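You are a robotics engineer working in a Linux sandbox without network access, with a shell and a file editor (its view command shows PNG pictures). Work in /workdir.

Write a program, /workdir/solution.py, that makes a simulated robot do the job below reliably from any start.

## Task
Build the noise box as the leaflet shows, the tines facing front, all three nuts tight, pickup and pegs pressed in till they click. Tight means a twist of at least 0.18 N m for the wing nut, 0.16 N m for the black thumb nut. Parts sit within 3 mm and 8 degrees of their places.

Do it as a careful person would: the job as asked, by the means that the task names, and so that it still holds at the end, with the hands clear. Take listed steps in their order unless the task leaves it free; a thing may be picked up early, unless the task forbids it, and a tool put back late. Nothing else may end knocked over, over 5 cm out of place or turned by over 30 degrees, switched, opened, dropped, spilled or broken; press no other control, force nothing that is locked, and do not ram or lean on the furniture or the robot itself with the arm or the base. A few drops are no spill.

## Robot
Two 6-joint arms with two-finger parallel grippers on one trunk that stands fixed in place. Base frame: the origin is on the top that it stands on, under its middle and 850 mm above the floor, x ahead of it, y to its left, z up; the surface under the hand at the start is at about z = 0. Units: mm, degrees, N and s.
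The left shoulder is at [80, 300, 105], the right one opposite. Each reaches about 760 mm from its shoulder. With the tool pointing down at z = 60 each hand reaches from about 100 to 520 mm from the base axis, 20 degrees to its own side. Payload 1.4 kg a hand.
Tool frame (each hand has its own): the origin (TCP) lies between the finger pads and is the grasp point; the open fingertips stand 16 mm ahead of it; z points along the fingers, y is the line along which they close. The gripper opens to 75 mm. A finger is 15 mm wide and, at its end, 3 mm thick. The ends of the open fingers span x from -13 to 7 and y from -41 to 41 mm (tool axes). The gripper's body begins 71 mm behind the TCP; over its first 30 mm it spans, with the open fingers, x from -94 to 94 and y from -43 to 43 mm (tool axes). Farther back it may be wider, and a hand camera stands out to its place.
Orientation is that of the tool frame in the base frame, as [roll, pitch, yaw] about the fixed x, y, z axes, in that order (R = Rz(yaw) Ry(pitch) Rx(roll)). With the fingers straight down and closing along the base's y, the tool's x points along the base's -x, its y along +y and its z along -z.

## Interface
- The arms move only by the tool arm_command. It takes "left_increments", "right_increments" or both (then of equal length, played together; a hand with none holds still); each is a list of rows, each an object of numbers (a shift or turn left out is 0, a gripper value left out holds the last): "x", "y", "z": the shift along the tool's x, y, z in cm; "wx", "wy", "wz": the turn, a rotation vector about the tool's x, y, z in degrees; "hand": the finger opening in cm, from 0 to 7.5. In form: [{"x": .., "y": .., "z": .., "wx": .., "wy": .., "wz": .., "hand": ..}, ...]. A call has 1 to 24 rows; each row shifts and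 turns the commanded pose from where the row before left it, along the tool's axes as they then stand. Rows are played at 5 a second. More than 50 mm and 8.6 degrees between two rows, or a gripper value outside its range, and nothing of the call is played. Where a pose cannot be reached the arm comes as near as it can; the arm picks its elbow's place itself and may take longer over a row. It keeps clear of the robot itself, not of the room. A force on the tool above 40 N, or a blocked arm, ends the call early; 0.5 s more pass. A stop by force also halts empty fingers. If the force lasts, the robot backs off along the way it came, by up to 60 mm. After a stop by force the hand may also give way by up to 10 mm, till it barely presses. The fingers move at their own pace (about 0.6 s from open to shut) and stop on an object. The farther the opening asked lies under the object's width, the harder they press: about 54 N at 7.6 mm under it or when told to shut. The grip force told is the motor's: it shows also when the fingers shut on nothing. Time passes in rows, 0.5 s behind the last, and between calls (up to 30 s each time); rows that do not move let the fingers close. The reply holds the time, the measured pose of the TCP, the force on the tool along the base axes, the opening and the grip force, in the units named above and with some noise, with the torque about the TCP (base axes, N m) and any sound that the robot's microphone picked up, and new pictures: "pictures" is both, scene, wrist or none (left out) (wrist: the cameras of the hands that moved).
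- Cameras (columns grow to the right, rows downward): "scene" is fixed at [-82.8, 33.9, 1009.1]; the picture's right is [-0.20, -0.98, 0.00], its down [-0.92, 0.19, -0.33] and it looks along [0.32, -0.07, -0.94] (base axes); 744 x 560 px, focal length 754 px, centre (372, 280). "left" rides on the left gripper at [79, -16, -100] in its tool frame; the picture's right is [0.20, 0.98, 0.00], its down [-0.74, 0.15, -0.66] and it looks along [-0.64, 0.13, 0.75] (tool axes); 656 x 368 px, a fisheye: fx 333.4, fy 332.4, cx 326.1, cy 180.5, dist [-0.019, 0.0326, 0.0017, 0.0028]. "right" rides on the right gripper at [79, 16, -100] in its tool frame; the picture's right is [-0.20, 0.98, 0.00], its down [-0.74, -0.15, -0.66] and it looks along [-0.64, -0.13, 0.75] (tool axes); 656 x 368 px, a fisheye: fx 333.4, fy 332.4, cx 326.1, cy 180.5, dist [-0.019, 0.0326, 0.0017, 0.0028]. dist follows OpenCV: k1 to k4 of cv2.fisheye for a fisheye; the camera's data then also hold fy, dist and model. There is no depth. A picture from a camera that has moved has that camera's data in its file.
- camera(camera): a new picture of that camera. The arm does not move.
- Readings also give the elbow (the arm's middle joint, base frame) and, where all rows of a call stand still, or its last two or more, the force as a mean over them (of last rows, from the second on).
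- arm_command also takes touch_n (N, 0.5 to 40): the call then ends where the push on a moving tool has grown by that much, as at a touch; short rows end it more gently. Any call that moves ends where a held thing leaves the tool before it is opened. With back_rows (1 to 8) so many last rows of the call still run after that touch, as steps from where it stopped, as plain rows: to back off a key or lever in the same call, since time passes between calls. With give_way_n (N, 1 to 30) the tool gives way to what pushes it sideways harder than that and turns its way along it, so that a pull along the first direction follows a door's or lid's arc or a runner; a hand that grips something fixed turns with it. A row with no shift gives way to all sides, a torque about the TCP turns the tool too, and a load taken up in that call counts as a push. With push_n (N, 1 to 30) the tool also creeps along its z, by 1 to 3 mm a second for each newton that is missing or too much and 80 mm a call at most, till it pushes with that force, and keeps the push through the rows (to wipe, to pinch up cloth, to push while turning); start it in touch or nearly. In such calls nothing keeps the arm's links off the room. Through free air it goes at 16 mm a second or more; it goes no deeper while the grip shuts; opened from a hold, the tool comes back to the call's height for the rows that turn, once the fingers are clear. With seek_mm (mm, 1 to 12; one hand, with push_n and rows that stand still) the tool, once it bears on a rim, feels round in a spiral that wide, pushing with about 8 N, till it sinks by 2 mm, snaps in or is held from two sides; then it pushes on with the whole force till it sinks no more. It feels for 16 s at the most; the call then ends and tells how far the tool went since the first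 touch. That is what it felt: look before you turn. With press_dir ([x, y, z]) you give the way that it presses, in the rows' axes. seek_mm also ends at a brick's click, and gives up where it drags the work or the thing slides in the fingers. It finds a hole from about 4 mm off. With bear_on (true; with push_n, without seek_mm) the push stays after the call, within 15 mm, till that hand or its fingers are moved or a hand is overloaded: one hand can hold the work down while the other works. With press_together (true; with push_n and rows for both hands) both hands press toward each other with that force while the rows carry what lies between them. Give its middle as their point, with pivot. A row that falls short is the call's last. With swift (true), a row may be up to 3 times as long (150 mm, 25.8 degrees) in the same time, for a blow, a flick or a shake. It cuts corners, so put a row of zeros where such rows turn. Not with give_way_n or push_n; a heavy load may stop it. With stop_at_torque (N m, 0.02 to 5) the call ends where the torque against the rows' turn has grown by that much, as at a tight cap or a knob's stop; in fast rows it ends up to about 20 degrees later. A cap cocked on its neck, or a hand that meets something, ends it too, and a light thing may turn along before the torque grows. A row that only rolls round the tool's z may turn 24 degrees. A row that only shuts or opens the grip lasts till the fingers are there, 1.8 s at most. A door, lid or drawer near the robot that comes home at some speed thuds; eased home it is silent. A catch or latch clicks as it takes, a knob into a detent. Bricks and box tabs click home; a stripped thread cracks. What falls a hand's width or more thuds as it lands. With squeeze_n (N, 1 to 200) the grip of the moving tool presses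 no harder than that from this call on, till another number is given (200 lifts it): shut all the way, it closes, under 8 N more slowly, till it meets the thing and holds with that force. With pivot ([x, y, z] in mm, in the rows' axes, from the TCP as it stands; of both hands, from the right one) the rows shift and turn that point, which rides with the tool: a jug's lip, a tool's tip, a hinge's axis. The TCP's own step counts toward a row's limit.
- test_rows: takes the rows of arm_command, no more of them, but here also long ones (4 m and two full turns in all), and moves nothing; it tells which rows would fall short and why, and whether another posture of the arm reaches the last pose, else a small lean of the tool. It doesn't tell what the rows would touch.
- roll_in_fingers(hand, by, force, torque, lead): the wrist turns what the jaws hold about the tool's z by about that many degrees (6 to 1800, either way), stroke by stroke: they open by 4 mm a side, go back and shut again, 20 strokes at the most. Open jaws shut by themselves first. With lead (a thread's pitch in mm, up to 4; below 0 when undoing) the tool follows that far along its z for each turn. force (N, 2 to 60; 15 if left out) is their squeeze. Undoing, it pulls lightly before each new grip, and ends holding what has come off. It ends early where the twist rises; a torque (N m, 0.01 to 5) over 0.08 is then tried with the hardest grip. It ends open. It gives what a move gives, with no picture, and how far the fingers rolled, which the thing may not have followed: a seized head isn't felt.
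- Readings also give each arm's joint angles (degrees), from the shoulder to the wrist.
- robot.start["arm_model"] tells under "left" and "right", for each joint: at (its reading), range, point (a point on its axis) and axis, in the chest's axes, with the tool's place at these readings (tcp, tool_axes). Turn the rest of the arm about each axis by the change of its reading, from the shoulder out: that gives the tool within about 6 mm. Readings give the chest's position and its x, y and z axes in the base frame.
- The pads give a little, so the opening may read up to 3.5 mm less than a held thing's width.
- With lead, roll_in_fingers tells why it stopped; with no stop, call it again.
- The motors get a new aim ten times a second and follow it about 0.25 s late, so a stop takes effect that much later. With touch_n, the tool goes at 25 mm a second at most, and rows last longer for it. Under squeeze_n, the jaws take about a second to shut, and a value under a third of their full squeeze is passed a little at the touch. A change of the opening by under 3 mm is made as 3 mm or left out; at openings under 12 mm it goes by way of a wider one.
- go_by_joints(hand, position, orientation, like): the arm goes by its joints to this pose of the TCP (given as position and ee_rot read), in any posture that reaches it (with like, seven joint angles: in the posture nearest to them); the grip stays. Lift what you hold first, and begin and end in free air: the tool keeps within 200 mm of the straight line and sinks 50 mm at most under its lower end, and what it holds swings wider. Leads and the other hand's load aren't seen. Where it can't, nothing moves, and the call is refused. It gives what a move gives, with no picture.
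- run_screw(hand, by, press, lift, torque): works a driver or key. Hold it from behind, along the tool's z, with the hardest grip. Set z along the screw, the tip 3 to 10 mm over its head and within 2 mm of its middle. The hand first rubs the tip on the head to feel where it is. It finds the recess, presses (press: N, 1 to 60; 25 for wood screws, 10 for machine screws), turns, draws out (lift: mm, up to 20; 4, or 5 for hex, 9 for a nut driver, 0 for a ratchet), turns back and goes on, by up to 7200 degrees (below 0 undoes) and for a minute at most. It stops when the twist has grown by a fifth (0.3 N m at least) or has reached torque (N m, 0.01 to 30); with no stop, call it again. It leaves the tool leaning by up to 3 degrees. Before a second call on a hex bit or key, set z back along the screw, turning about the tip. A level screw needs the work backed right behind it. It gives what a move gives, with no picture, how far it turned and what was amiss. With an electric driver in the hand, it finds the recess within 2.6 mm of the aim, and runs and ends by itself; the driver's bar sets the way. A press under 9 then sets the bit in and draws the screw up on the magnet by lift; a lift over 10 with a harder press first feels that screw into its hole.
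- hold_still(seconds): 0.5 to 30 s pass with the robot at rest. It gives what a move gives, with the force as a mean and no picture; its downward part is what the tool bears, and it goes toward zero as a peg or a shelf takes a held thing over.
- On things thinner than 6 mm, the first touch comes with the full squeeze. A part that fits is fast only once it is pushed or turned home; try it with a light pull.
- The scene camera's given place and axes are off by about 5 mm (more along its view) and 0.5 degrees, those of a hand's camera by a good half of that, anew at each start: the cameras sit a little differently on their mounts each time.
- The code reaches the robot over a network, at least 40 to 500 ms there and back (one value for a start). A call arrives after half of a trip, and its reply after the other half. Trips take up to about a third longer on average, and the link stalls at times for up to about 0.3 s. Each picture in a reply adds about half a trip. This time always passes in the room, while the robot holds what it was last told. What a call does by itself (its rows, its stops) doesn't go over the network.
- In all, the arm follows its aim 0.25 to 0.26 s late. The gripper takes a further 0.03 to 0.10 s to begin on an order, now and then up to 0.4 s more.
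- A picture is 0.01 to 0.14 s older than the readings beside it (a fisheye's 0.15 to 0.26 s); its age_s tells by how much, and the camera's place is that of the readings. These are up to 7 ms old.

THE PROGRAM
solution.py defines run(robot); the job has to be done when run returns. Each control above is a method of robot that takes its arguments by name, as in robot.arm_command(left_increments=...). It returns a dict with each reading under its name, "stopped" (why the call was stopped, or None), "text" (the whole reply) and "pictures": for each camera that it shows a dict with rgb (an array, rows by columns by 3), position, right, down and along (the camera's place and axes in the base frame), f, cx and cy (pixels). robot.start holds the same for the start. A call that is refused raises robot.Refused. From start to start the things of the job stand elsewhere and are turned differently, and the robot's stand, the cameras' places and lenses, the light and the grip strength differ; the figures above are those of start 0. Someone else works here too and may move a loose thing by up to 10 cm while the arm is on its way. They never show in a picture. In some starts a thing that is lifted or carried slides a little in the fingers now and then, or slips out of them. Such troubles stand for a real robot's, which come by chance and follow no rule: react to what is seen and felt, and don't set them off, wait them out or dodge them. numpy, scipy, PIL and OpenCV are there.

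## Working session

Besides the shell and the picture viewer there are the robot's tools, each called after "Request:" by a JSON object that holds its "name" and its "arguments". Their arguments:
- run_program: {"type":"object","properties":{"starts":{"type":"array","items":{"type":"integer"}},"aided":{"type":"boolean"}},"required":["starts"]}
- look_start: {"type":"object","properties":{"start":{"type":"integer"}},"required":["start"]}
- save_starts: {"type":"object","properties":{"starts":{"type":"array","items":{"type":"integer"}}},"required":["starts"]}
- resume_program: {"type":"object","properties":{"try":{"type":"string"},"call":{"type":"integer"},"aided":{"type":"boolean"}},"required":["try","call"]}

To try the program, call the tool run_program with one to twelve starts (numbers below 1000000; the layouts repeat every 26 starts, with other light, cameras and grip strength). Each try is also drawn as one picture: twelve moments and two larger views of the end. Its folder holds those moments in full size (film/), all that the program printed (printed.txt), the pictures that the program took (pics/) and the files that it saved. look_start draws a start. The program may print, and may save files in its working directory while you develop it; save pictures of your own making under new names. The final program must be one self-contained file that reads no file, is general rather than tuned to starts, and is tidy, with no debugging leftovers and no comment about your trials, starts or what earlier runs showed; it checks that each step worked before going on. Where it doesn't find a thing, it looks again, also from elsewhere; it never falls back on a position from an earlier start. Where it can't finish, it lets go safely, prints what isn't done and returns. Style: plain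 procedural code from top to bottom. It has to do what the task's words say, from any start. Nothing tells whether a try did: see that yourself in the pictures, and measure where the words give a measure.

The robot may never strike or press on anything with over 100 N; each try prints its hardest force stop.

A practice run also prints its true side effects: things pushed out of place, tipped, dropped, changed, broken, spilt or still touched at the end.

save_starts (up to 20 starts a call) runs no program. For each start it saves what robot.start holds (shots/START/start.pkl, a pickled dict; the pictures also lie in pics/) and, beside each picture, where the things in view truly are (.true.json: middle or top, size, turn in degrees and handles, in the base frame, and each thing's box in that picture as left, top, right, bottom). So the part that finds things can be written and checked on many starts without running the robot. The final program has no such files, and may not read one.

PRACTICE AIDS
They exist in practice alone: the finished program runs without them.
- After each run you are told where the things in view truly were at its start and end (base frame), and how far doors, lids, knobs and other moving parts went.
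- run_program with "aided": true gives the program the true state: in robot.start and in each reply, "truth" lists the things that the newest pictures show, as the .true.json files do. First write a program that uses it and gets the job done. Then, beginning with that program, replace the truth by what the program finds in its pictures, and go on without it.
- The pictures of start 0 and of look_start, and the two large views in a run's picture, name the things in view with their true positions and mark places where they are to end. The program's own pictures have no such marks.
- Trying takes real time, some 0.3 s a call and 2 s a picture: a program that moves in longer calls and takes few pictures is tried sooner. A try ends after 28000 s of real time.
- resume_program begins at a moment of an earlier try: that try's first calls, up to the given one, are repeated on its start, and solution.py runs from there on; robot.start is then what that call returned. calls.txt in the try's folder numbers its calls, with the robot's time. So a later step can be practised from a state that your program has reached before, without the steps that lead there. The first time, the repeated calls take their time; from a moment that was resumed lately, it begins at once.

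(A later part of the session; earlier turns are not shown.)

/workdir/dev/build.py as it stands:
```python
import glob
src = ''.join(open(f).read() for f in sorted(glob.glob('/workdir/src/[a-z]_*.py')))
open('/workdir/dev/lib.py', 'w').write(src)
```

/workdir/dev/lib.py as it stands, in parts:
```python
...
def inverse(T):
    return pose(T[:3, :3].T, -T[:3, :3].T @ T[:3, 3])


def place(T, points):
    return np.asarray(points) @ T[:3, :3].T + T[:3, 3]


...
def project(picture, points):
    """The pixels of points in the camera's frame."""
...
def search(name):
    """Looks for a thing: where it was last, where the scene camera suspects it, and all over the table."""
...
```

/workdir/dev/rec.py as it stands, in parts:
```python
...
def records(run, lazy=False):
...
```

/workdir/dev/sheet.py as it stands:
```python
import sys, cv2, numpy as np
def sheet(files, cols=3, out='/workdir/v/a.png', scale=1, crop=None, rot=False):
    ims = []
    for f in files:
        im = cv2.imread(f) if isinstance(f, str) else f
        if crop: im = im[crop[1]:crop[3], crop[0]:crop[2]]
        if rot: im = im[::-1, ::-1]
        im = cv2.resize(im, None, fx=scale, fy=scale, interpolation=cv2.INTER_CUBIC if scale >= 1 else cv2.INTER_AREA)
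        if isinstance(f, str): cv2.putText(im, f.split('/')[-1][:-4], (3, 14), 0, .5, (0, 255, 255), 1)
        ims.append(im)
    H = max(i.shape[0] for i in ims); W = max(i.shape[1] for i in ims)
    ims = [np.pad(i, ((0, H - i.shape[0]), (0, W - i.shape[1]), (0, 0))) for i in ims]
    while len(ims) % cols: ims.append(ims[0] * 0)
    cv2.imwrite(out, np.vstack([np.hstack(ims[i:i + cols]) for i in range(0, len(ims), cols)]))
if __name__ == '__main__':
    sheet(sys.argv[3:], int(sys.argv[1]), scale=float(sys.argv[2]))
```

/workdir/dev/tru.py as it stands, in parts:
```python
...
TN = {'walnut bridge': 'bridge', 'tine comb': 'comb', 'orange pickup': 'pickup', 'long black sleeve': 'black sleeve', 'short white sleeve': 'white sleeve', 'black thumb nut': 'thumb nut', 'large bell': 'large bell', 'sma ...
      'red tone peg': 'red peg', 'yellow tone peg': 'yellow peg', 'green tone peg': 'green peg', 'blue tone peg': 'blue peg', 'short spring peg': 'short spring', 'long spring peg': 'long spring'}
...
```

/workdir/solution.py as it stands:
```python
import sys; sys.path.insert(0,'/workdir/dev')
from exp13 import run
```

```bash
cd /workdir; cat src/j_*.py src/k_*.py
```

```text
# ---------------------------------------------------------------- looking around

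LOOKOUTS = ((400, -290, 0), (200, -290, 0), (400, -90, 0), (100, -130, 0), (420, 100, 0), (250, 230, 0), (100, 120, 0))


def need(done, complaint):
    if not done:
        raise RuntimeError(complaint)


def park(hand):
    if np.abs(arms[hand]['q'] - PARKED).max() > 5:
        need(travel(hand, PARKED), f'the {hand} arm found no way to its rest')


def make_room(hand):
    park('left' if hand == 'right' else 'right')
    resume(hand)


def look_toward(target, choice=0):
    """A picture of a point from a free hand; a later choice is from another side. None if there is no such view."""
    for hand in sorted(SIDE, key=lambda hand: -SIDE[hand] * target[1]):
        if not arms[hand]['load']:
            make_room(hand)
            views = viewpoints(hand, np.array(target, float))
            if views and travel(hand, views[choice * len(views) // 3]):
                set_fingers(hand, 75)
                return snap(hand)
    return None


def calibrate(hand):
    """Shows the fingers and the box to a hand's camera from several places."""
    side, seen = SIDE[hand], 0
    for x, y, z, turn in ((-40, 30, 170, 0), (-90, 0, 150, 45), (-10, 50, 130, -45), (-70, 40, 115, 0)):
        tips = place(landmark('box'), (x * side, y, z))
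        if travel(hand, raised(hand, tool_pose(tips, azimuth_of(hand, tips) + turn * side, 0), 0)):
            for opening in () if seen else (50, 75):
                set_fingers(hand, opening)
                see_fingers(snap(hand))
            picture = snap(hand)
            seen += bool(see(picture, 'box'))
            if seen > 1:
                notice(picture)
    need(seen > 1, f'the {hand} camera does not find the box')
    park(hand)


def search_box():
    for choice in range(3):
        if choice == 0 and find_box(snap('scene')):
            return
        picture = look_toward((250, 0, BOX_TOP), choice)
        if picture and find_box(picture):
            return
    need(False, 'the box is not found')


def search(name):
    """Looks for a thing: where it was last, where the scene camera suspects it, and all over the table."""
    if name in (*things, *lost) and name in SLIM:
        fallen.add(name)
    name = 'stand' if name in racked else name
    if name in things:
        lost[name] = things.pop(name)
    for choice in range(2):
        hint = best_sighting(snap('scene'), name)[0]
        for target in [T[:3, 3] for T in (lost.get(name), hint) if T is not None] + list(LOOKOUTS):
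            picture = look_toward(target, choice)
            if picture:
                see_box(picture)
                notice(picture)
            if name in things:
                return
        for hand in SIDE:
            park(hand)
    need(False, f'the {name} is not found')


def survey():
    """Finds everything, and learns where the hands truly are."""
    picture = developed(session['robot'].start['pictures']['scene'], 'scene')
    find_leaflet(picture)
    box_seen = find_box(picture)
    for hand in SIDE:
        resume(hand)
        back_off(hand)
        park(hand)
    if not box_seen:
        search_box()
    box_as_given = landmark('box')
    for hand in SIDE:
        calibrate(hand)
    if box_seen:
        session['scene'] = landmark('box') @ inverse(box_as_given) @ session['scene']
    for name in loose_things():
        if name not in things:
            search(name)


# ---------------------------------------------------------------- taking a part

def back_off(hand):
    follow(hand, [raised(hand, true_tool(hand), 15), raised(hand, true_tool(hand), 45)], 80)


def look_at_part(picture, name):
    """Measures the part that is the landmark. A peg that fits badly as it is believed to stand may lean in its hole."""
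    before = copy.deepcopy(belief)
    seen = see(picture, name) or 0
    if name in SOCKETS and seen < (0.75 if 'peg' in name else 0.45):
        upright = dict(belief)
        belief.update(before)
        set_landmark('part', landmark('part'), (6, 6, 0.5, 4, 4, 0.01))
        leaning = see(picture, name) or 0
        if leaning < seen + 0.15:
            belief.update(upright)
        seen = max(seen, leaning)
    things[name] = landmark('part')
    return seen


def hover_over(name):
    """Brings the best hand over a part, following it if it has been moved; gives the plan for its grip."""
    for _ in range(5):
        plan = name in things and plan_grip(name)
        if not plan:
            search(name)
            plan = plan_grip(name)
        need(plan, f'there is no room to take the {name}')
        hand, expected = plan['hand'], things[name]
        make_room(hand)
        session['trying'] = hand, expected @ plan['grip']
        set_fingers(hand, plan['opening'])
        height = max(head_room(name, plan['grip']) + 22, 55)
        need(travel(hand, raised(hand, expected @ plan['grip'], height)), f'there is no way to the {name}')
        picture = snap(hand)
        see_box(picture)
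        notice(picture)
        moved = gap(expected, things[name])
        if length(moved[:3]) < 12 and length(moved[3:]) < 12:
            set_landmark('part', things[name], (3, 3, 2 if on_axis(name, expected) else 0.5, 0.01, 0.01,
                                                3 if name in PERIODS or lies(expected) else 0.01))
            if look_at_part(picture, name):
                return plan
            session['tried'].append(session.pop('trying'))
            search(name)
    need(False, f'the {name} is not seen clearly')


def take(name):
    """Shuts the fingers on a part; gives the hand."""
    plan = hover_over(name)
    hand, grip = plan['hand'], plan['grip']

    def look():
        picture = snap(hand)
        see_box(picture)
        need(look_at_part(picture, name), f'the {name} is no longer in its place')
    above = shift(0, 0, head_room(name, grip))
    need(follow(hand, [joints_for(hand, above @ things[name] @ grip)], 80), f'the way to the {name} is blocked')
    look()
    settle(hand, above @ things[name] @ grip, ROUGH, TIPS[:3, 3], 4)
    need(glide(hand, shift(0, 0, 2) @ things[name] @ grip), f'the way to the {name} is blocked')
    for _ in range(3):
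        look()
        if size_of(miss(hand, things[name] @ grip, TIPS[:3, 3]) / GRASP) < 1.3:
            break
        settle(hand, things[name] @ grip, GRASP, TIPS[:3, 3], 6)
    need(size_of(miss(hand, things[name] @ grip, TIPS[:3, 3]) / GRASP) < 3, f'the fingers do not get round the {name}')
    need(abs(set_fingers(hand, 0) + 1.2 - GRIPS[name][1]) < 3, f'the fingers missed the {name}')
    picture = snap(hand)
    see_box(picture)
    origin = things.pop(name)
    offset = untwist(inverse(true_tool(hand) @ TIPS) @ origin @ grip @ TIPS) * (1, 0, 1, 0, 1, 0)
    arms[hand]['load'] = {'name': name, 'pose': TIPS @ twist(offset) @ inverse(grip @ TIPS), 'turn': 0, 'share': 0,
                          'origin': origin, 'racked': racked & {name}, 'clicks': session['clicks']}
    racked.discard(name)
    see_load(picture, (0.7, 0.3, 0.3, 0.5, 1, 0.5))
    return hand


def holds(hand):
    return arms[hand]['opening'] > 2


def look_at_load(hand, spread=(0.2, 0.1, 0.1, 0.2, 0.4, 0.2)):
    name = arms[hand]['load']['name']
    need(holds(hand), f'the {name} has slipped out')
    picture = snap(hand)
    box_seen = see_box(picture)
    need(see_load(picture, spread), f'the {name} is not seen in the fingers')
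    return box_seen


def lift(hand):
    """Raises the held part clear of the ground, or of its bolt, unless it is so already."""
    load = arms[hand]['load']
    name, T = load['name'], true_tool(hand) @ load['pose']
    height = entry_height(name) + 11 - off_seat(hand)[1] if on_axis(name, T) else load['origin'][2, 3] + 24 - T[2, 3]
    if height > 6:
        need(glide(hand, shift(0, 0, height) @ true_tool(hand)), f'the {name} cannot be lifted')


# ---------------------------------------------------------------- fitting a part

ROUGH = np.array([3, 3, 6, 3, 3, 5])
GRASP = np.array([0.8, 0.8, 0.8, 1.3, 1.3, 1.6])
FINE = np.array([0.4, 0.4, 1.0, 1.2, 1.2, 1.2])


def tool_over_seat(hand, height):
    load = arms[hand]['load']
    return seat_pose(load['name'], height) @ pose(rz(load['turn'])) @ inverse(load['pose'])


def load_in_box(hand):
    return inverse(landmark('box')) @ true_tool(hand) @ arms[hand]['load']['pose']


def off_seat(hand):
    """How far the held part is beside its seat, and how far over it."""
    name = arms[hand]['load']['name']
    hole = (0, 0, CROWNS.get(name, 0))
    offset = place(load_in_box(hand), hole) - hole - SEATS[name]
    return length(offset[:2]), offset[2]


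def look_at_seat(hand):
    need(look_at_load(hand), 'the box is not seen')


def line_up(hand, entry, height, slack, aside):
    """Holds the part that high over its entry, where a dip will bring it onto it."""
    load = arms[hand]['load']
    tolerance = slack * FINE * (1, 1, 1, 1, 1, 0.6 if load['name'] in ('bridge', 'comb') else 4)
    for count in range(5):
        q = joints_for(hand, tool_over_seat(hand, entry - 1.5) @ shift(*aside, 0))
        need(q is not None, f'the place of the {load["name"]} is out of reach')
        T, hole = true_tool(hand, q - shoulder_step(hand, q, height + 1.5)), place(load['pose'], (0, 0, CROWNS.get(load['name'], 0)))
        if size_of(miss(hand, T, hole) / tolerance) < 1.2 + 0.1 * count:
            return
        settle(hand, T, tolerance, hole, 8)
        look_at_seat(hand)


def is_threaded(hand):
    """Whether the held part is on its bolt or in its hole."""
    name, (beside, over) = arms[hand]['load']['name'], off_seat(hand)
    slack, depth = (2.2, 2) if 'nut' in name else (4.5, 5 if name in SOCKETS else 3.5)
    return beside < slack and -5 < over < entry_height(name) - CROWNS.get(name, 0) - depth


def press(hand, force, lean=0):
    """Pushes the held part toward its seat, leaning it by that much about the line along which the fingers close."""
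    foot = arms[hand]['load']['pose'][:3, 3]
    bear_down(hand, tool_over_seat(hand, 0) @ pose(ry(lean), foot) @ shift(*-foot), foot, force)
    box_may_slide(0.5)
    look_at_seat(hand)


def feel_height(hand, height):
    """Corrects the held part's distance from the camera, which pictures tell badly, by the height at which it has landed."""
    load, (beside, over) = arms[hand]['load'], off_seat(hand)
    if beside < 6 and abs(over - height) < 5:
        sight = load['pose'][:3, 3] - camera_seat(hand)[:3, 3]
        load['pose'] = shift(*(0.8 * sight * (height - over) / (true_tool(hand)[2, :3] @ sight))) @ load['pose']


def probe(hand, entry, aside):
    """Lowers the held part on its entry, that far aside, as far as it goes."""
    line_up(hand, entry, 7, 3, aside)
    line_up(hand, entry, 4, 1, aside)
    dip(hand, off_seat(hand)[1] - entry + 10)
    box_may_slide(0.3)
    look_at_seat(hand)


def draw_back(hand, entry):
    dip(hand, off_seat(hand)[1] - entry - 7)
    look_at_seat(hand)


def thread_on(hand):
    """Brings the held part onto its bolt or into its hole. A nut first feels for the bolt's tip with its rim."""
    load, turn = arms[hand]['load'], plan_turn(hand)
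    name, crown = load['name'], CROWNS.get(load['name'], 0)
    need(turn is not None, f'the {name} cannot be fitted as it is held')
    load['turn'], entry = turn, entry_height(name) - crown
    session['trying'] = hand, tool_over_seat(hand, 0)
    need(travel(hand, raised(hand, tool_over_seat(hand, entry + crown + 12), 0)), f'the {name} did not get to its place')
    look_at_seat(hand)
    if crown:
        glide(hand, tool_over_seat(hand, entry + 10), 30)
        look_at_seat(hand)
    if 'nut' in name:
        probe(hand, entry, (0, 4.3))
        feel_height(hand, entry - 1)
        draw_back(hand, entry)
    for aside in ((0, 0), (0, 0), (0, 0), (1.3, 0), (-1.3, 0), (0, 0.8), (0, -0.8)):
        probe(hand, entry, aside)
        if name in SOCKETS and not is_threaded(hand) and off_seat(hand)[0] < 2.5:
            press(hand, 9)
        if is_threaded(hand):
            return
        if 'nut' not in name:
            feel_height(hand, entry - 1)
        draw_back(hand, entry)
    need(False, f'the {name} does not go on')


def let_go(hand, opening):
    name = arms[hand]['load']['name']
    mounted[name], arms[hand]['load'] = upright_on_seat(name, load_in_box(hand)), None
    set_fingers(hand, opening)


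def look_at_mounted(hand, name, height, turn):
    picture = snap(hand)
    box_may_slide(0.5)
    see_box(picture)
    return see_mounted(picture, name, height, turn if name in PERIODS else 0)


def is_down(name):
    return mounted[name][2, 3] < SEATS[name][2] + 3.5


def press_home(hand):
    """Pushes the held part down till it clicks: harder and harder, and rocking it in case it is wedged."""
    load = arms[hand]['load']
    for force, lean in ((12, 0), (20, 0), (26, 0), (26, 4), (26, -4), (32, 0), (26, 8), (26, -8), (37, 0)):
        if session['clicks'] == load['clicks']:
            beside, over = off_seat(hand)
            need(beside < 5 and over > -5, f'the {load["name"]} has left its hole')
            press(hand, force, lean)
    need(session['clicks'] > load['clicks'], f'the {load["name"]} does not click')
    clicked.add(load['name'])


def set_down(hand):
    """Lowers the held part along its bolt or into its hole, and leaves it on its seat."""
    name = arms[hand]['load']['name']
    if name in PRESSED:
        press_home(hand)
    for depth in () if name in PRESSED else (3, 7, 12):
        glide(hand, tool_over_seat(hand, -depth), 30)
        box_may_slide(1)
        look_at_seat(hand)
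        if off_seat(hand)[1] < 2:
            break
    let_go(hand, min(GRIPS[name][1] + 12, 75))
    back_off(hand)
    need(look_at_mounted(hand, name, 5, 3), f'the {name} is not seen on its seat')
    need(is_down(name), f'the {name} is not down on its seat')


# ---------------------------------------------------------------- screwing a nut down

def swing(hand, T, name, angles, rise=0):
    """Joint angles for the tool at pose T, turned about a nut's bolt by each angle, as far as the arm gets."""
    axis, path = seat_pose(name), []
    for angle in angles:
        q = joints_for(hand, axis @ pose(rz(angle), (0, 0, rise)) @ inverse(axis) @ T)
        if q is None or abs(q[5]) > 110 or (path and abs(q[5] - path[-1][5]) > 30):
            break
        path.append(q)
    return path


def twist_of(hand):
    return session['reply'][hand + '_wrist_torque'][2]


def turn_nut(hand, name):
    """Turns the gripped nut as far as the wrist goes, or till it is tight. Gives the angle and whether it is tight."""
    start, tight = true_tool(hand), False
    if not (follow(hand, swing(hand, start, name, range(-6, -200, -6), -6), 200, stop_at_torque=0.12) and twist_of(hand) < 0.2):
        for q in swing(hand, true_tool(hand), name, range(-6, -200, -6), -8):
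            play(hand, [q + REST] * 3)
            tight = twist_of(hand) > (0.42 if 'wing' in name else 0.34)
            if tight or not holds(hand):
                break
    return (yaw_of(start) - yaw_of(true_tool(hand)) + 30) % 360 - 30, tight


def nut_grip(name, heading):
    return landmark('box') @ mounted[name] @ tool_pose(GRIPS[name][0], heading, 0)


def nut_opening(name):
    return 48 if 'wing' in name else 40


def grip_nut_anew(hand, name):
    """Takes the nut with the hand and from the side that leave the longest stroke; gives that hand."""
    _, side, heading = max((len(swing(side, nut_grip(name, heading), name, range(0, -200, -10))) + 3 * (side == hand), side, heading)
                           for side in SIDE for heading in ((0, 180) if 'wing' in name else range(0, 360, 20)))
    back = swing(side, nut_grip(name, heading), name, range(0, -200, -10), 8)
    need(back, f'the {name} is out of reach')
    apart = [np.abs(q - arms[side]['q']).max() for q in back]
    if min(apart) < 25:
        follow(side, back[np.argmin(apart)::-1] + swing(side, nut_grip(name, heading), name, [0], 2), 200)
    else:
        back_off(hand)
        make_room(side)
        set_fingers(side, nut_opening(name))
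        need(travel(side, raised(side, nut_grip(name, heading), 30)), f'there is no way to the {name}')
        look_at_mounted(side, name, 2, 12)
        glide(side, shift(0, 0, 3) @ nut_grip(name, heading))
    need(look_at_mounted(side, name, 2, 12) or look_at_mounted(side, name, 6, 90), f'the {name} is not seen on its bolt')
    settle(side, nut_grip(name, heading), (1, 1, 1, 1.5, 1.5, 4), TIPS[:3, 3], 6)
    need(abs(set_fingers(side, 0) + 1.2 - GRIPS[name][1]) < 3, f'the fingers missed the {name}')
    return side


def start_nut(hand):
    """Gives the held nut its first turn on the bolt, and leaves it there."""
    name = arms[hand]['load']['name']
    turn_nut(hand, name)
    let_go(hand, nut_opening(name))


def screw_down(hand, name):
    """Screws a nut down on its bolt, stroke by stroke, till it is tight."""
    for _ in range(2 * int(entry_height(name)) + 12):
        hand = grip_nut_anew(hand, name)
        angle, tight = turn_nut(hand, name)
        set_fingers(hand, nut_opening(name))
        mounted[name] = mounted[name] @ pose(rz(-angle), (0, 0, -angle / 360))
        if tight:
            back_off(hand)
            need(look_at_mounted(hand, name, 2, 40), f'the {name} is not seen on its seat')
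            need(is_down(name), f'the {name} binds before it is down')
            return
    need(False, f'the {name} does not get tight')


# ---------------------------------------------------------------- the job

ATTEMPTS = 8


def check_seat(name):
    """Looks whether a part that is in no hand is on its seat, and if so, how far down."""
    mounted.setdefault(name, shift(*SEATS[name]))
    for choice in range(2):
        picture = look_toward(seat_pose(name)[:3, 3], choice)
        if picture and see_box(picture) and see_mounted(picture, name, 8, 90 if 'wing' in name else 0):
            if not ('nut' in name or name in clicked or (name not in PRESSED and is_down(name))):
                things[name] = landmark('box') @ mounted.pop(name)
            return
    if name not in clicked:
        lost[name] = landmark('box') @ mounted.pop(name)


def mount(name):
    """Puts a part in its place, from whatever state an earlier attempt has left."""
    hand = next((hand for hand in SIDE if arms[hand]['load']), None)
    if hand is None and name not in things:
        check_seat(name)
    if name not in mounted:
        if hand is None or not is_threaded(hand):
            hand = hand or take(name)
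            lift(hand)
            look_at_load(hand)
            thread_on(hand)
        (start_nut if 'nut' in name else set_down)(hand)
    if 'nut' in name:
        screw_down(hand or 'right', name)


def put_back(hand):
    """Sets the held part down where it was taken."""
    load = arms[hand]['load']
    name, T = load['name'], load['origin'] @ inverse(load['pose'])
    lift(hand)
    need(travel(hand, raised(hand, T, 24)), f'the {name} cannot be put back')
    settle(hand, shift(0, 0, 15) @ T, FINE, load['pose'][:3, 3])
    glide(hand, shift(0, 0, -1) @ T, 30)
    things[name], arms[hand]['load'] = load['origin'], None
    racked.update(load['racked'])


def recover(name, keep):
    """Brings the hands into the open after a failed step; a part that is still held may be kept."""
    if 'trying' in session:
        session['tried'].append(session.pop('trying'))
    for hand, arm in arms.items():
        resume(hand)
        if arm['load'] and not holds(hand):
            lost[name], arm['load'] = true_tool(hand) @ arm['load']['pose'], None
        if arm['load'] and not keep:
            if is_threaded(hand):
                let_go(hand, arm['opening'] + 12)
            else:
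                put_back(hand)
        if not arm['load'] and np.abs(arm['q'] - PARKED).max() > 5:
            set_fingers(hand, max(arm['opening'], GRIPS[name][1] + 12 if name in GRIPS else 75))
            back_off(hand)
            travel(hand, PARKED)


def attempt(name):
    """Does a step, with several attempts; tells whether it is done."""
    session['tried'] = []
    for count in range(ATTEMPTS):
        try:
            if count:
                recover(name, keep=count % 2)
            survey() if name == 'survey' else mount(name)
            return True
        except (RuntimeError, session['robot'].Refused) as trouble:
            print(f'{name}: {trouble}')
    return False


def withdraw(name):
    """Puts down what is still held and brings both hands to rest."""
    for _ in range(3):
        try:
            return recover(name, keep=False)
        except (RuntimeError, session['robot'].Refused) as trouble:
            print(f'{name}: {trouble}')


def run(robot):
    begin(robot)
    steps = ['survey', *SEATS]
    while steps and attempt(steps[0]):
        steps.pop(0)
    withdraw(steps[0] if steps else 'end')
    print('Not done: ' + ', '.join(steps) if steps else 'The noise box is built.')
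```

```bash
cd /workdir/dev && python3 build.py && cp lib.py ../solution.py && tail -5 ../solution.py && cat dbg.py exp12.py exp13.py rec.py
```

```text
    steps = ['survey', *SEATS]
    while steps and attempt(steps[0]):
        steps.pop(0)
    withdraw(steps[0] if steps else 'end')
    print('Not done: ' + ', '.join(steps) if steps else 'The noise box is built.')
"""wraps lib functions for logging"""
from tru import *
from rec import Rec
import sys, time, traceback
LOG = {}
def log(*a):
    print(f"[{LOG['R'].n} {session['reply']['time_s']:.0f}s]", *a, file=LOG['f']); LOG['f'].flush()
def wrap_fn(name, after):
    f = getattr(lib, name)
    def g(*a, **k):
        n = LOG['R'].n; r = f(*a, **k); after(r, LOG['R'].n - n, *a, **k); return r
    setattr(lib, name, g)
def fmt(v): return '[' + ' '.join(f'{x:.1f}' for x in np.ravel(v)) + ']'
def hook(robot):
    R = Rec(robot); LOG.update(R=R, f=open('log.txt', 'w'), fits=open('fits.pkl', 'wb'), last=None, quiet=False)
    def a_fit(r, n, picture, shape, X, doubt, blockers=(), reaches=None):
        name = next((k for k, s in SHAPES.items() if s is shape), 'fingers'); h = picture['camera']
        r['count'] = int(r['edge'].get('found', np.zeros(1)).sum()); r['merit'] = lib.merit(picture, name, r) if name in PAINTS else 0
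        LOG['last'] = (r, untwist(inverse(X) @ r['pose'])); r['start'] = X; LOG['both'] = LOG.get('both', [])[-1:] + [LOG['last']]
        if LOG['quiet'] and r['merit'] < 1.2: return
        pickle.dump(dict(name=name, n=R.n, cam=h, pose=r['pose'], start=X, share=r['share'], merit=r['merit'], pixels=r['edge']['pixels'].astype(np.float32), found=r['edge'].get('found'), k=LOG.get('k' + str(h), 0), quiet=LOG['quiet'],
                         C=camera_pose(picture), seat=camera_seat(h) if h in SIDE else None, opening=arms[h]['opening'] if h in SIDE else None, held=bool(h in SIDE and arms[h]['load']), layout=None if LOG['quiet'] else layout()), LOG['fits']); LOG['fits'].flush()
    wrap_fn('fit', a_fit)
    f0 = lib.sight
    def sight_(*a):
        LOG['quiet'] = True; r = f0(*a); LOG['quiet'] = False; LOG['last'] = None; return r
    lib.sight = sight_
    n0 = lib.notice
    def notice_(p):
        old = dict(things); n0(p)
        log('  notice', '; '.join(f"{k} {fmt(T[:3, 3])}" + (f" moved {length(T[:3, 3] - old[k][:3, 3]):.0f}" if k in old else ' new') for k, T in things.items() if k not in racked and (k not in old or length(T[:3, 3] - old[k][:3, 3]) > 6)))
    lib.notice = notice_
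    def a_snap(r, n, cam): LOG['k' + cam] = LOG.get('k' + cam, 0) + 1; LOG['last'] = None
    wrap_fn('snap', a_snap)
    def q(F): return f"{F['share']:.2f}/{F['merit']:.2f} {F['count']}"
    def a_see(r, n, picture, name, *a, **k):
        if LOG['last']: F, d = LOG['last']; log('  see', name, f'{r or 0:.1f}', q(F), fmt(d))
        LOG['last'] = None
    wrap_fn('see', a_see)
    def a_load(r, n, picture, *a, **k):
        hand = picture['camera']; L = arms[hand]['load']; X = lib.load_in_box(hand); (F, d), (G, e) = LOG['both'][-2:]
        took = r and np.allclose(L['pose'], camera_seat(hand) @ G['pose'])
        log('  load', r, q(F), fmt(d), f"SLID {q(G)} {fmt(untwist(inverse(F['start']) @ G['pose']))}" if took or not r else '', 'rel', fmt(untwist(inverse(shift(*SEATS[L['name']]) @ pose(rz(L['turn']))) @ X)), 'open', arms[hand]['opening'], 'F', fmt(session['reply'][hand + '_wrist_force']))
    wrap_fn('see_load', a_load)
    def a_mounted(r, n, picture, name, *a, **k):
        F, d = LOG['last']; log('  mounted', name, r, q(F), 'z', f'{mounted[name][2, 3] - SEATS[name][2]:.1f} yaw {yaw_of(mounted[name]):.0f}')
    wrap_fn('see_mounted', a_mounted)
    wrap_fn('turn_nut', lambda r, n, hand, name: log(' turned', hand, f'{r[0]:.0f}', r[1], n, 'Tz', session['reply'][hand + '_wrist_torque'][2], 'box', fmt(belief['mean'][SLOT['box']])))
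    wrap_fn('settle', lambda r, n, hand, T, tol, point=(0, 0, 0), *a, **k: log(' settle', r, n, fmt(miss(hand, T, point))))
    def a_bear(r, n, hand, T, point, force): log(' bear', force, r, fmt(miss(hand, T, point)), 'F', fmt(session['reply'][hand + '_wrist_force']))
    wrap_fn('bear_down', a_bear)
    wrap_fn('feel_height', lambda r, n, hand, h: log(' felt', fmt(lib.off_seat(hand))))
    wrap_fn('plan_turn', lambda r, n, hand: log(' turn', r))
    wrap_fn('dip', lambda r, n, hand, d: log(' dip', f'{d:.1f}', r))
    wrap_fn('glide', lambda r, n, hand, T, *a, **k: log(' glide', r, fmt(miss(hand, T, (0, 0, 0)))))
    wrap_fn('travel', lambda r, n, hand, q, *a, **k: log(' travel', hand, r, fmt(true_tool(hand)[:3, 3])))
    wrap_fn('plan_grip', lambda r, n, name, *a, **k: log('PLAN', name, r and (r['hand'], 'tilt %.0f' % np.degrees(np.arcsin(-r['grip'][2, 0])))))
    nd = lib.need
    def need_(done, c):
        if not done: log('TROUBLE', c)
        nd(done, c)
    lib.need = need_
    def a_note(r, n, reply):
        for l in reply.get('text', '').split('\n'):
            if 'heard' in l: log('SOUND', l, 'F', fmt(reply['left_wrist_force']), fmt(reply['right_wrist_force']))
        if reply.get('stopped'): log('STOP', reply['stopped'][:90])
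    wrap_fn('note', a_note)
    return R


def truth_now(robot):
    return robot.camera(camera='scene').get('truth')
def save(tag=''):
    pickle.dump((belief, arms, things, mounted, {k: v for k, v in session.items() if k not in ('robot', 'reply')}, racked, clicked, lost, fallen), open(f'state{LOG["R"].n + LOG.get("base", 0)}.pkl', 'wb')); log('STATE', LOG['R'].n + LOG.get('base', 0), tag)
def restore(R, run, n):
    import glob
    S = pickle.load(open(glob.glob(f'/workdir/runs/{run}*/state{n}.pkl')[0], 'rb'))
    for d, s in zip((belief, arms, things, mounted, session), S): d.update(s)
    racked.intersection_update(S[5]); clicked.update(S[6] if len(S) > 6 else ()); lost.update(S[7] if len(S) > 7 else {}); fallen.update(S[8] if len(S) > 8 else ()); session.update(robot=R, reply=dict(R.start, time_s=R.start.get('time_s', 0))); LOG['base'] = n
from dbg import *
import builtins
def run(robot):
    R = hook(robot); lib.ATTEMPTS = 4
    a0 = lib.attempt
    def attempt_(name):
        if name != 'survey': save('before ' + name)
        return a0(name)
    lib.attempt = attempt_
    try: lib.run(R)
    except Exception: traceback.print_exc(file=sys.stdout)
    print('calls', R.n, 'time', session['reply']['time_s'])
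"""drops parts and takes pictures of them"""
from dbg import *
import os, re
def throw(hand, name, rng):
    T0 = true_tool(hand)
    if name in SLIM:
        d = lib.seat_pose(name)[:3, 3] - T0[:3, 3]; d[2] = 0; d = rz(rng.uniform(-50, 50)) @ d / length(d)
        up = rng.uniform(4, 11) + 3 * (name in SOCKETS); step = rng.uniform(6, 13)
        path = [joints_for(hand, shift(*(d * step * k + (0, 0, up * k))) @ T0) for k in range(1, 7)]
        path = [q + REST for q in path if q is not None] or [arms[hand]['aim']]
    else:
        best = None
        for a in (110, -110, 95, -95, 80, -80, 65, -65, 50, -50):
            for spin in (0, 45, -45, 90, -90):
                q = joints_for(hand, shift(0, 0, 55) @ pose(rz(spin) @ T0[:3, :3] @ ry(a), T0[:3, 3]))
                if q is not None and best is None and lib.clearance(hand, q, lib.carried_balls(hand), lib.obstacles(hand)) > 10 and place(true_tool(hand, q), lib.hand_balls(hand, 30)[:, :3])[:, 2].min() > 35 and lib.route(hand, q): best = q
        if best is not None: lib.travel(hand, best)
        path = [arms[hand]['aim']] * 3
    rows, last = [], arms[hand]['aim']
    for q in path:
        s = untwist(inverse(link_poses(hand, last)[-1]) @ link_poses(hand, q)[-1]) / (10, 10, 10, 1, 1, 1); last = q
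        rows.append(dict(zip(('x', 'y', 'z', 'wx', 'wy', 'wz'), s.tolist())))
    rows[min(2, len(rows) - 1)]['hand'] = min(GRIPS[name][1] + 25, 75) / 10
    lib.note(session['robot'].arm_command(**{hand + '_increments': rows + [{}] * 3})); lib.resume(hand)
    lost[name], arms[hand]['load'] = true_tool(hand) @ arms[hand]['load']['pose'], None
    lib.back_off(hand); lib.park(hand)
def run(robot):
    start = int(re.findall(r'\d+', os.getcwd())[-1]); rng = np.random.default_rng(start)
    R = hook(robot); begin(R); lib.survey()
    flat = ['large bell', 'small bell', 'pickup', 'bridge', 'thumb nut', 'comb']
    pegs = list(SOCKETS)
    names = [('left wing nut', 'right wing nut')[start % 2], flat[start % 6], ('black sleeve', 'white sleeve')[start // 2 % 2], pegs[start % 6], pegs[(start + 3) % 6]]
    for name in names:
        try:
            hand = lib.take(name); lib.lift(hand); lib.look_at_load(hand); throw(hand, name, rng)
            save('dropped ' + name)
            for choice in range(2):
                target = lost[name][:3, 3] * (1, 1, 0)
                picture = lib.look_toward(target, choice)
                if picture:
                    lib.see_box(picture); R.mark('view', name=name, C=camera_pose(picture), seat=camera_seat(picture['camera']), layout=layout(), opening=arms[picture['camera']]['opening'])
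            for h in SIDE: lib.park(h)
        except RuntimeError as e: print(name, e); lib.recover(name, False)
    for t in truth_now(R):
        if t.get('tilt'): print(t['name'], t['centre'], t['tilt'], end='; ')
import pickle, glob, cv2, numpy as np, time
class Rec:
    """records every call; notes added with .mark()"""
    def __init__(s, robot):
        s.robot = robot; s.start = robot.start; s.Refused = robot.Refused; s.f = open('rec.pkl', 'wb'); s.n = 0; s.put('start', {}, robot.start)
    def put(s, name, kw, r):
        d = {k: v for k, v in r.items() if k != 'pictures'}
        d['pictures'] = {c: {k: v for k, v in p.items() if k != 'rgb'} for c, p in (r.get('pictures') or {}).items()}
        pickle.dump((name, kw, d), s.f); s.f.flush()
    def mark(s, tag, **kw): pickle.dump(('mark', dict(kw, tag=tag), {'pictures': {}}), s.f); s.f.flush()
    def __getattr__(s, name):
        def call(**kw):
            try: r = getattr(s.robot, name)(**kw)
            except s.Refused as e:
                print('REFUSED', name, e); pickle.dump((name, kw, {'refused': str(e), 'pictures': {}}), s.f); s.f.flush(); raise
            s.n += 1; s.put(name, kw, r)
            if (r.get('stopped') and 'torque grew' not in r['stopped']) or 'out of reach' in r.get('text', ''): print('  !! call', s.n, name, r.get('stopped'), [l for l in r['text'].split('\n') if 'reach' in l][:1])
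            return r
        return call
def records(run, lazy=False):
    run = min(glob.glob(f'/workdir/runs/{run}*'), key=len); out = []; f = open(run + '/rec.pkl', 'rb')
    files = {c: sorted(glob.glob(f'{run}/pics/*_{c}.png'), key=lambda x: int(x.split('/')[-1].split('_')[0])) for c in ('left', 'right', 'scene')}
    while True:
        try: name, kw, d = pickle.load(f)
        except Exception: break
        for c, p in d['pictures'].items(): p['file'] = files[c].pop(0) if files[c] else None
        out.append((name, kw, d))
    return out
def full(d):
    d = dict(d); d['pictures'] = {c: dict(p, rgb=cv2.imread(p['file'])[:, :, ::-1].copy()) for c, p in d['pictures'].items()}
    return d
class End(BaseException): pass
class Replay:
    class Refused(Exception): pass
    def __init__(s, run):
        s.R = [r for r in records(run) if r[0] != 'mark']; s.start = full(s.R[0][2]); s.n = 0
    def mark(s, *a, **k): pass
    def __getattr__(s, name):
        def call(**kw):
            s.n += 1
            if s.n >= len(s.R) or s.R[s.n][0] != name: raise End(f'{s.n} wanted {name}')
            if 'refused' in s.R[s.n][2]: raise s.Refused(s.R[s.n][2]['refused'])
            return full(s.R[s.n][2])
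        return call
```

Request:
{"name": "run_program", "arguments": {"starts": [142,143]}}

```text
start 142: the program ran to its end; ended at 2119 s after 942 calls; force stops 0; side effects: none; picture: runs/031_start142/film.png
truly, at the start (base frame, mm): noise box body middle [246.0, -23.0, 55.0], turned -83.0 degrees; walnut bridge middle [534.0, -256.0, 5.0], turned -94.0 degrees; tine comb middle [360.0, 195.0, 5.0], turned -115.0 degrees; long black sleeve middle [358.0, -215.0, 15.0], turned -102.0 degrees; large bell middle [258.0, -288.0, 12.0], turned -75.0 degrees; short white sleeve middle [251.0, -211.0, 11.0], turned -110.0 degrees; small bell middle [351.0, -287.0, 10.0], turned -60.0 degrees; wing nut middle [471.0, -25.0, 9.0], turned -48.0 degrees; wing nut middle [436.0, -92.0, 9.0], turned -10.0 degrees; orange pickup middle [424.0, -147.0, 11.0], turned -94.0 degrees; black thumb nut middle [375.0, -157.0, 5.0], turned -94.0 degrees; short spring peg middle [193.0, 205.0, 36.0], turned -99.0 degrees; long spring peg middle [244.0, 242.0, 50.0], turned -99.0 degrees; red tone peg middle [157.0, 255.0, 35.0], turned -99.0 degrees; yellow tone peg middle [237.0, 198.0, 43.0], turned -99.0 degrees; green tone peg middle [150.0, 212.0, 51.0], turned -99.0 degrees
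truly, at the end (base frame, mm): noise box body middle [245.0, -22.0, 55.0], turned -83.0 degrees; walnut bridge middle [225.0, 43.0, 48.0], turned -83.0 degrees; tine comb middle [201.0, 41.0, 57.0], turned -83.0 degrees; large bell middle [228.0, -111.0, 64.0], turned -24.0 degrees; small bell middle [228.0, -111.0, 91.0], turned -10.0 degrees; wing nut middle [229.0, 14.0, 70.0], turned -137.0 degrees; wing nut middle [222.0, 73.0, 70.0], turned 51.0 degrees; orange pickup middle [217.0, -40.0, 44.0], turned -27.0 degrees; black thumb nut middle [228.0, -111.0, 106.0], turned -52.0 degrees; short spring peg middle [306.0, -67.0, 61.0], turned 123.0 degrees; long spring peg middle [311.0, -115.0, 75.0], turned -127.0 degrees; red tone peg middle [286.0, 91.0, 60.0], turned 142.0 degrees; yellow tone peg middle [290.0, 58.0, 68.0], turned -97.0 degrees; green tone peg middle [294.0, 24.0, 76.0], turned -127.0 degrees; blue tone peg middle [298.0, -10.0, 84.0], turned -113.0 degrees; wooden peg rack middle [197.0, 227.0, 9.0], turned -99.0 degrees
The noise box is built.

start 143: the program ran to its end; ended at 2164 s after 893 calls; force stops 0; side effects: none; picture: runs/031_start143/film.png
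truly, at the start (base frame, mm): noise box body middle [203.0, -24.0, 55.0], turned -98.0 degrees; walnut bridge middle [452.0, -285.0, 5.0], turned -84.0 degrees; tine comb middle [367.0, 68.0, 5.0], turned -113.0 degrees; long black sleeve middle [201.0, -206.0, 15.0], turned -85.0 degrees; large bell middle [233.0, -297.0, 12.0], turned -99.0 degrees; short white sleeve middle [325.0, -134.0, 11.0], turned -89.0 degrees; small bell middle [329.0, -280.0, 10.0], turned -57.0 degrees; wing nut middle [392.0, -52.0, 9.0], turned 1.0 degrees; wing nut middle [384.0, -143.0, 9.0], turned 2.0 degrees; orange pickup middle [339.0, -84.0, 11.0], turned -92.0 degrees; black thumb nut middle [367.0, -197.0, 5.0], turned -111.0 degrees; short spring peg middle [240.0, 208.0, 36.0], turned -68.0 degrees; long spring peg middle [264.0, 265.0, 50.0], turned -68.0 degrees; yellow tone peg middle [281.0, 225.0, 43.0], turned -68.0 degrees; fume fan switch middle [454.0, 415.0, 14.0], turned to -12.0 degrees (shut -12.0, open 12.0); used carbon filter middle [477.0, 460.0, 104.0]
truly, at the end (base frame, mm): noise box body middle [203.0, -24.0, 55.0], turned -98.0 degrees; walnut bridge middle [200.0, 44.0, 48.0], turned 82.0 degrees; tine comb middle [176.0, 49.0, 57.0], turned -98.0 degrees; large bell middle [162.0, -105.0, 64.0], turned -32.0 degrees; small bell middle [162.0, -105.0, 91.0], turned -6.0 degrees; wing nut middle [205.0, 75.0, 70.0], turned 123.0 degrees; wing nut middle [196.0, 15.0, 70.0], turned 123.0 degrees; orange pickup middle [171.0, -34.0, 44.0], turned -55.0 degrees; black thumb nut middle [163.0, -105.0, 106.0], turned -13.0 degrees; short spring peg middle [249.0, -84.0, 61.0], turned -127.0 degrees; long spring peg middle [242.0, -131.0, 75.0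], turned -82.0 degrees; red tone peg middle [271.0, 75.0, 60.0], turned -127.0 degrees; yellow tone peg middle [267.0, 41.0, 68.0], turned -156.0 degrees; green tone peg middle [262.0, 8.0, 76.0], turned -98.0 degrees; blue tone peg middle [257.0, -26.0, 84.0], turned -82.0 degrees; wooden peg rack middle [232.0, 228.0, 9.0], turned -68.0 degrees
truly, parts that move: fume fan switch turns from -12 (shut) to 12 (open) degrees: -12 at the start, -12 to -12 on the way, -12 at the end
The noise box is built.
```

```bash
cd /workdir; ls runs | tail -16; cat dev/tru.py; cat dev/v1.py; cat dev/lg.sh; cat /tmp/sub.py dev/sub.py 2>/dev/null; cmp dev/lib.py solution.py && echo same
```

```text
029_start128
029_start129
030_start130
030_start131
030_start132
030_start133
030_start134
030_start135
030_start136
030_start137
030_start138
030_start139
030_start140
030_start141
031_start142
031_start143
from lib import *
import lib, pickle, json
np.set_printoptions(precision=2, suppress=True, linewidth=200)
TN = {'walnut bridge': 'bridge', 'tine comb': 'comb', 'orange pickup': 'pickup', 'long black sleeve': 'black sleeve', 'short white sleeve': 'white sleeve', 'black thumb nut': 'thumb nut', 'large bell': 'large bell', 'small bell': 'small bell',
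      'red tone peg': 'red peg', 'yellow tone peg': 'yellow peg', 'green tone peg': 'green peg', 'blue tone peg': 'blue peg', 'short spring peg': 'short spring', 'long spring peg': 'long spring'}
HOLE = {'red peg': 0, 'green peg': 1, 'blue peg': 2, 'short spring': 3, 'long spring': 4, 'yellow peg': 5}
def true_things(truth):
    out = {}; wings = []
    for t in truth:
        T = pose(rz(t['yaw']), t['centre'][:2] + [t['foot_top_z'][0]])
        if t['name'] == 'noise box body': out['box'] = shift(0, 0, BOX_TOP) @ T
        elif t['name'] == 'wing nut': wings.append(T)
        elif t['name'] == 'wooden peg rack': pass
        elif t['name'] in TN: out[TN[t['name']]] = T @ shift(0, 24, 0) if t['name'] == 'tine comb' else T
    for n, T in zip(('left wing nut', 'right wing nut'), sorted(wings, key=lambda T: -T[1, 3])): out[n] = T
    return out
def add_stand(out):
    have = [n for n in HOLE if n in out]
    A = np.array([STAND_HOLES[n] for n in have], float); B = np.array([out[n][:2, 3] for n in have]); a, b = A - A.mean(0), B - B.mean(0)
    yaw = np.degrees(np.arctan2((a[:, 0] * b[:, 1] - a[:, 1] * b[:, 0]).sum(), (a * b).sum())); R = rz(yaw)
    S = pose(R, np.r_[B.mean(0) - R[:2, :2] @ A.mean(0), 0]); out['stand'] = S
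    err = max(length(place(S, (*STAND_HOLES[n], 6))[:2] - out[n][:2, 3]) for n in have)
    for n in HOLE: out.setdefault(n, S @ shift(*STAND_HOLES[n], 6))
    return err
def shot(s):
    d = pickle.load(open(f'/workdir/shots/{s}/start.pkl', 'rb')); tr = []
    for c in ('scene', 'left', 'right'):
        for t in json.load(open(f'/workdir/shots/{s}/pics/000_{c}.true.json'))['things']:
            if not any(u['name'] == t['name'] and u['centre'] == t['centre'] for u in tr): tr.append(t)
    return d, true_things(tr)
class Fake:
    def __init__(s, d): s.start = d
"""v1.py run cols width n... : the pictures taken at these calls"""
from rec import *
from sheet import sheet
import sys
R=[r for r in records(sys.argv[1]) if r[0]!='mark' and 'refused' not in r[2]]; ims=[]
for a in sys.argv[4:]:
    n,*c=a.split(':'); 
    for p in R[int(n)][2]['pictures'].values():
        im=cv2.imread(p['file'])
        if c: x,y,r=map(int,c[0].split(',')); im=im[max(y-r,0):y+r,max(x-r,0):x+r]
        w=int(sys.argv[3]); im=cv2.resize(im,(w,w*im.shape[0]//im.shape[1]),interpolation=cv2.INTER_CUBIC); cv2.putText(im,n,(3,14),0,.5,(0,255,255),1); ims.append(im)
h=max(i.shape[0] for i in ims); sheet([cv2.copyMakeBorder(i,0,h-i.shape[0],0,0,0) for i in ims],int(sys.argv[2]))
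#!/bin/bash
# lg.sh run from to [all]
awk -v a=$2 -v b=$3 '{n=substr($1,2)+0} n>=a && n<=b' /workdir/runs/$1/log.txt | if [ -z "$4" ]; then grep -v "see box 0\.[0-9]\|notice $"; else cat; fi | sed 's/  */ /g; s/ [0-9]*s\]/]/; s/ open [0-9.]* F/ F/; s/True/T/; s/-0\.0/0/g; s/\b0\.0\b/0/g' | cut -c1-150
def sub(f, *pairs):
    f = path(f); s = open(f).read()
    for a, b in zip(pairs[::2], pairs[1::2]):
        assert a in s, (f, a); s = s.replace(a, b)
    open(f, 'w').write(s)
def swap(f, name, text):
    """replace a whole top-level function"""
    import re
    f = path(f); s = open(f).read(); m = re.search(rf'^def {name}\(.*?(?=^\S|\Z)', s, re.S | re.M); assert m, name
    end = re.search(r'^\S', s[m.start() + 4:][s[m.start() + 4:].index('\n'):], re.M)
    stop = m.start() + 4 + s[m.start() + 4:].index('\n') + end.start() if end else len(s)
    open(f, 'w').write(s[:m.start()] + (text.strip('\n') + '\n\n\n' if text.strip() else '') + s[stop:])
def path(f): return f if "." in f else f"/workdir/src/{f}.py"
same
```

```bash
cd /workdir/dev; cat > /tmp/q.py <<'E'
from tru import *
from rec import *
for s in range(130,142):
    R=records(f'030_start{s}')
    last=[r for r in R if r[2].get('truth')][-1][2]['truth']
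    views=[(i,r[1]['name']) for i,r in enumerate(R) if r[0]=='mark']
    print(s,[(v[1]) for v in views][::2])
    if s==130: print(last[3])
    print('   ','; '.join(f"{t['name']} {[round(x) for x in t['centre']]} {t['tilt']}" for t in last if t.get('tilt')))
E
PYTHONPATH=. python3 /tmp/q.py
```

```text
Traceback (most recent call last):
  File "/tmp/q.py", line 1, in <module>
    from tru import *
  File "/workdir/dev/tru.py", line 1, in <module>
    from lib import *
  File "/workdir/dev/lib.py", line 11, in <module>
    import cv2
ModuleNotFoundError: No module named 'cv2'
```

```bash
cd /workdir/runs; ls -d 0[12]*_start* | cut -c1-3 | sort | uniq -c | tr '\n' ' '; echo; cat > ../dev/q.py <<'E'
from tru import *
from rec import *
import re
for d in sorted(glob.glob('/workdir/runs/0[12]*_start*')):
    try: L=open(d+'/log.txt').read().split('\n')
    except Exception: continue
    ev=[i for i,l in enumerate(L) if 'left the tool' in l]
    if not ev: continue
    R=[r for r in records(d.split('/')[-1]) if r[0]!='mark' and 'refused' not in r[2]]
    for i in ev:
        plan=[l for l in L[:i] if 'PLAN' in l][-1]; name=re.search(r'PLAN (.*) \(',plan)[1]; n=int(L[i][1:].split()[0])
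        prev=[l.split('] ')[1].split()[0] for l in L[:i] if l.split('] ')[1].split()[0] in('glide','travel','dip','load','settle')][-2:]
        key=[k for k,v in TN.items() if v==name] or ['wing nut']
        hand='left' if 'left' in plan.split('(')[1] else 'right'
        pos=R[n][2][hand+'_position'] if n<len(R) else None
        after=None
        for r in R[n+1:]:
            ts=[t for t in r[2].get('truth') or [] if t['name']==key[0]]
            if ts: after=[(t['centre'],t['tilt']) for t in ts]; break
        print(d.split('/')[-1],name,n,prev,'tool',pos,'->',after)
E
cd ../dev; python3 q.py
```

```text
      1 010       3 011       2 012       1 013       2 014       2 015       1 016       2 017       4 018      10 019       4 020       1 021       4 022       1 023       4 024       4 025       6 026      12 027      12 028      12 029 
018_start3 right wing nut 453 ['settle', 'settle'] tool [225.5, 28.4, 82.6] -> [([253.0, 90.0, 50.0], 90), ([259.0, 27.0, 49.0], 122)]
018_start3 right wing nut 511 ['settle', 'settle'] tool [236.7, 32.9, 76.7] -> [([245.0, 96.0, 50.0], 90), ([254.0, 33.0, 49.0], 122)]
024_start17 large bell 192 ['glide', 'load'] tool [227.1, -212.5, 114.5] -> [([233.0, -242.0, 12.0], 0)]
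026_start11 small bell 531 ['glide', 'load'] tool [235.9, -200.8, 111.7] -> [([251.0, -186.0, 10.0], 180)]
028_start29 large bell 497 ['glide', 'load'] tool [239.2, -271.2, 75.7] -> [([259.0, -279.0, 12.0], 0)]
028_start38 right wing nut 268 ['settle', 'load'] tool [469.3, -22.6, 42.4] -> [([475.0, -28.0, 9.0], 0), ([222.0, 73.0, 70.0], 0)]
028_start40 bridge 47 ['glide', 'load'] tool [425.7, -141.9, 86.4] -> [([454.0, -207.0, 5.0], 0)]
028_start40 pickup 442 ['glide', 'load'] tool [389.3, -154.5, 131.8] -> [([415.0, -174.0, 11.0], 0)]
029_start114 short spring 912 ['glide', 'load'] tool [329.2, 110.5, 130.9] -> [([299.0, 153.0, 26.0], 90)]
029_start121 bridge 46 ['glide', 'load'] tool [388.7, -329.1, 42.1] -> [([384.0, -335.0, 5.0], 0)]
029_start122 white sleeve 523 ['glide', 'load'] tool [217.6, -212.0, 95.5] -> [([264.0, -176.0, 7.0], 90)]
```

```bash
cd /workdir/dev; cat p1.py; ls ../shots | tr '\n' ' '; python3 v1.py 029_start122 2 656 540 && cp v/a.png v/b.png; cat > q.py <<'E'
from tru import *
from rec import *
from sheet import sheet
ims=[]
for s,names in ((130,('left wing nut','thumb nut','white sleeve','yellow peg')),(131,('right wing nut','comb','long spring','green peg')),(133,('small bell','black sleeve','yellow peg')),(134,('long spring',)),(140,('green peg','long spring')),(135,('red peg',)),(138,('red peg',))):
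    R=records(f'030_start{s}')
    for n in names:
        i=[i for i,r in enumerate(R) if r[0]=='mark' and r[1]['name']==n][0]; m=R[i][1]; d=R[i-1][2]; p=list(d['pictures'].values())[0]
        key=[k for k,v in TN.items() if v==n] or ['wing nut']
        ts=[t for r in R[i-1:] for t in r[2].get('truth') or [] if t['name']==key[0] and t['tilt']]
        px=project(p,place(inverse(m['C']),np.array(ts[0]['centre']))).astype(int)
        im=cv2.copyMakeBorder(cv2.imread(p['file']),200,200,200,200,0)[px[1]+120:px[1]+280,px[0]+120:px[0]+280]
        im=cv2.resize(im,(320,320),interpolation=cv2.INTER_CUBIC); cv2.putText(im,f'{s} {n}',(3,14),0,.5,(0,255,255),1); ims.append(im)
sheet(ims,4)
E
python3 q.py
```

```text
from tru import *
import time, sys
off = float(sys.argv[1])
for s in map(int, sys.argv[2:]):
    d, T = shot(s); err = add_stand(T); begin(Fake(d)); things.clear(); mounted.clear(); racked.update(STAND_HOLES)
    T = {k: shift(off, 0, 0) @ X for k, X in T.items()}
    set_landmark('box', T.pop('box'), (1,) * 6); things.update(T); find_leaflet(developed(d['pictures']['scene'], 'scene'))
    for h in SIDE: arms[h]['q'] = PARKED
    t = time.time(); out = []
    for n in SEATS:
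        if n in things:
            P = plan_grip(n)
            if P:
                h, tips = P['hand'], GRIPS[n][0]; tilt = np.degrees(np.arcsin(-P['grip'][2, 0]))
                a = clearance(h, joints_for(h, things[n] @ P['grip']), hand_balls(h, P['opening']), obstacles(h, n, place(things[n], tips)))
                arms[h]['load'] = dict(name=n, pose=inverse(P['grip'])); turn = plan_turn(h); arms[h]['load'] = None
                if turn is None: out.append(n + ':NOTURN;')
                else:
                    b = clearance(h, joints_for(h, seat_pose(n) @ pose(rz(turn)) @ P['grip']), hand_balls(h, GRIPS[n][1] + 10), obstacles(h, n, place(seat_pose(n), tips)))
                    e = joints_for(h, seat_pose(n, entry_height(n) + 12) @ pose(rz(turn)) @ P['grip'])[2]
                    if min(a, b) < 6 or tilt < -20 or tilt > 35 or e < 50 or P['opening'] < GRIPS[n][1] + 14 or (n in SOCKETS and tilt < -10): out.append(f"{n}:{h[0]} t{tilt:.0f} {a:.0f}/{b:.0f} e{e:.0f} o{P['opening'] - GRIPS[n][1]:.0f};")
            else: out.append(n + ':NONE;')
            del things[n]
        mounted[n] = shift(*SEATS[n])
    print(s, ' '.join(out), round(time.time() - t), flush=True)
0 1 10 11 12 13 14 15 16 17 18 19 2 20 21 22 23 24 25 3 4 5 6 7 8 9 cp: cannot stat 'v/a.png': No such file or directory
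```

View /workdir/dev/v/a.png

```text
The path /workdir/dev/v/a.png does not exist. Please provide a valid path.
```

```bash
cd /workdir/dev; cat sheet.py; ls -la ../v | tail -5
```

```text
import sys, cv2, numpy as np
def sheet(files, cols=3, out='/workdir/v/a.png', scale=1, crop=None, rot=False):
    ims = []
    for f in files:
        im = cv2.imread(f) if isinstance(f, str) else f
        if crop: im = im[crop[1]:crop[3], crop[0]:crop[2]]
        if rot: im = im[::-1, ::-1]
        im = cv2.resize(im, None, fx=scale, fy=scale, interpolation=cv2.INTER_CUBIC if scale >= 1 else cv2.INTER_AREA)
        if isinstance(f, str): cv2.putText(im, f.split('/')[-1][:-4], (3, 14), 0, .5, (0, 255, 255), 1)
        ims.append(im)
    H = max(i.shape[0] for i in ims); W = max(i.shape[1] for i in ims)
    ims = [np.pad(i, ((0, H - i.shape[0]), (0, W - i.shape[1]), (0, 0))) for i in ims]
    while len(ims) % cols: ims.append(ims[0] * 0)
    cv2.imwrite(out, np.vstack([np.hstack(ims[i:i + cols]) for i in range(0, len(ims), cols)]))
if __name__ == '__main__':
    sheet(sys.argv[3:], int(sys.argv[1]), scale=float(sys.argv[2]))
-rw-r--r-- 1 agent agent 3877429 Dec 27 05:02 sheet1.png
-rw-r--r-- 1 agent agent 3802403 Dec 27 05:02 sheet2.png
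-rw-r--r-- 1 agent agent 3921858 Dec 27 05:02 sheet3.png
-rw-r--r-- 1 agent agent 1397204 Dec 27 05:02 sheet4.png
-rw-r--r-- 1 agent agent 1052826 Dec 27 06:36 thumb.png
```

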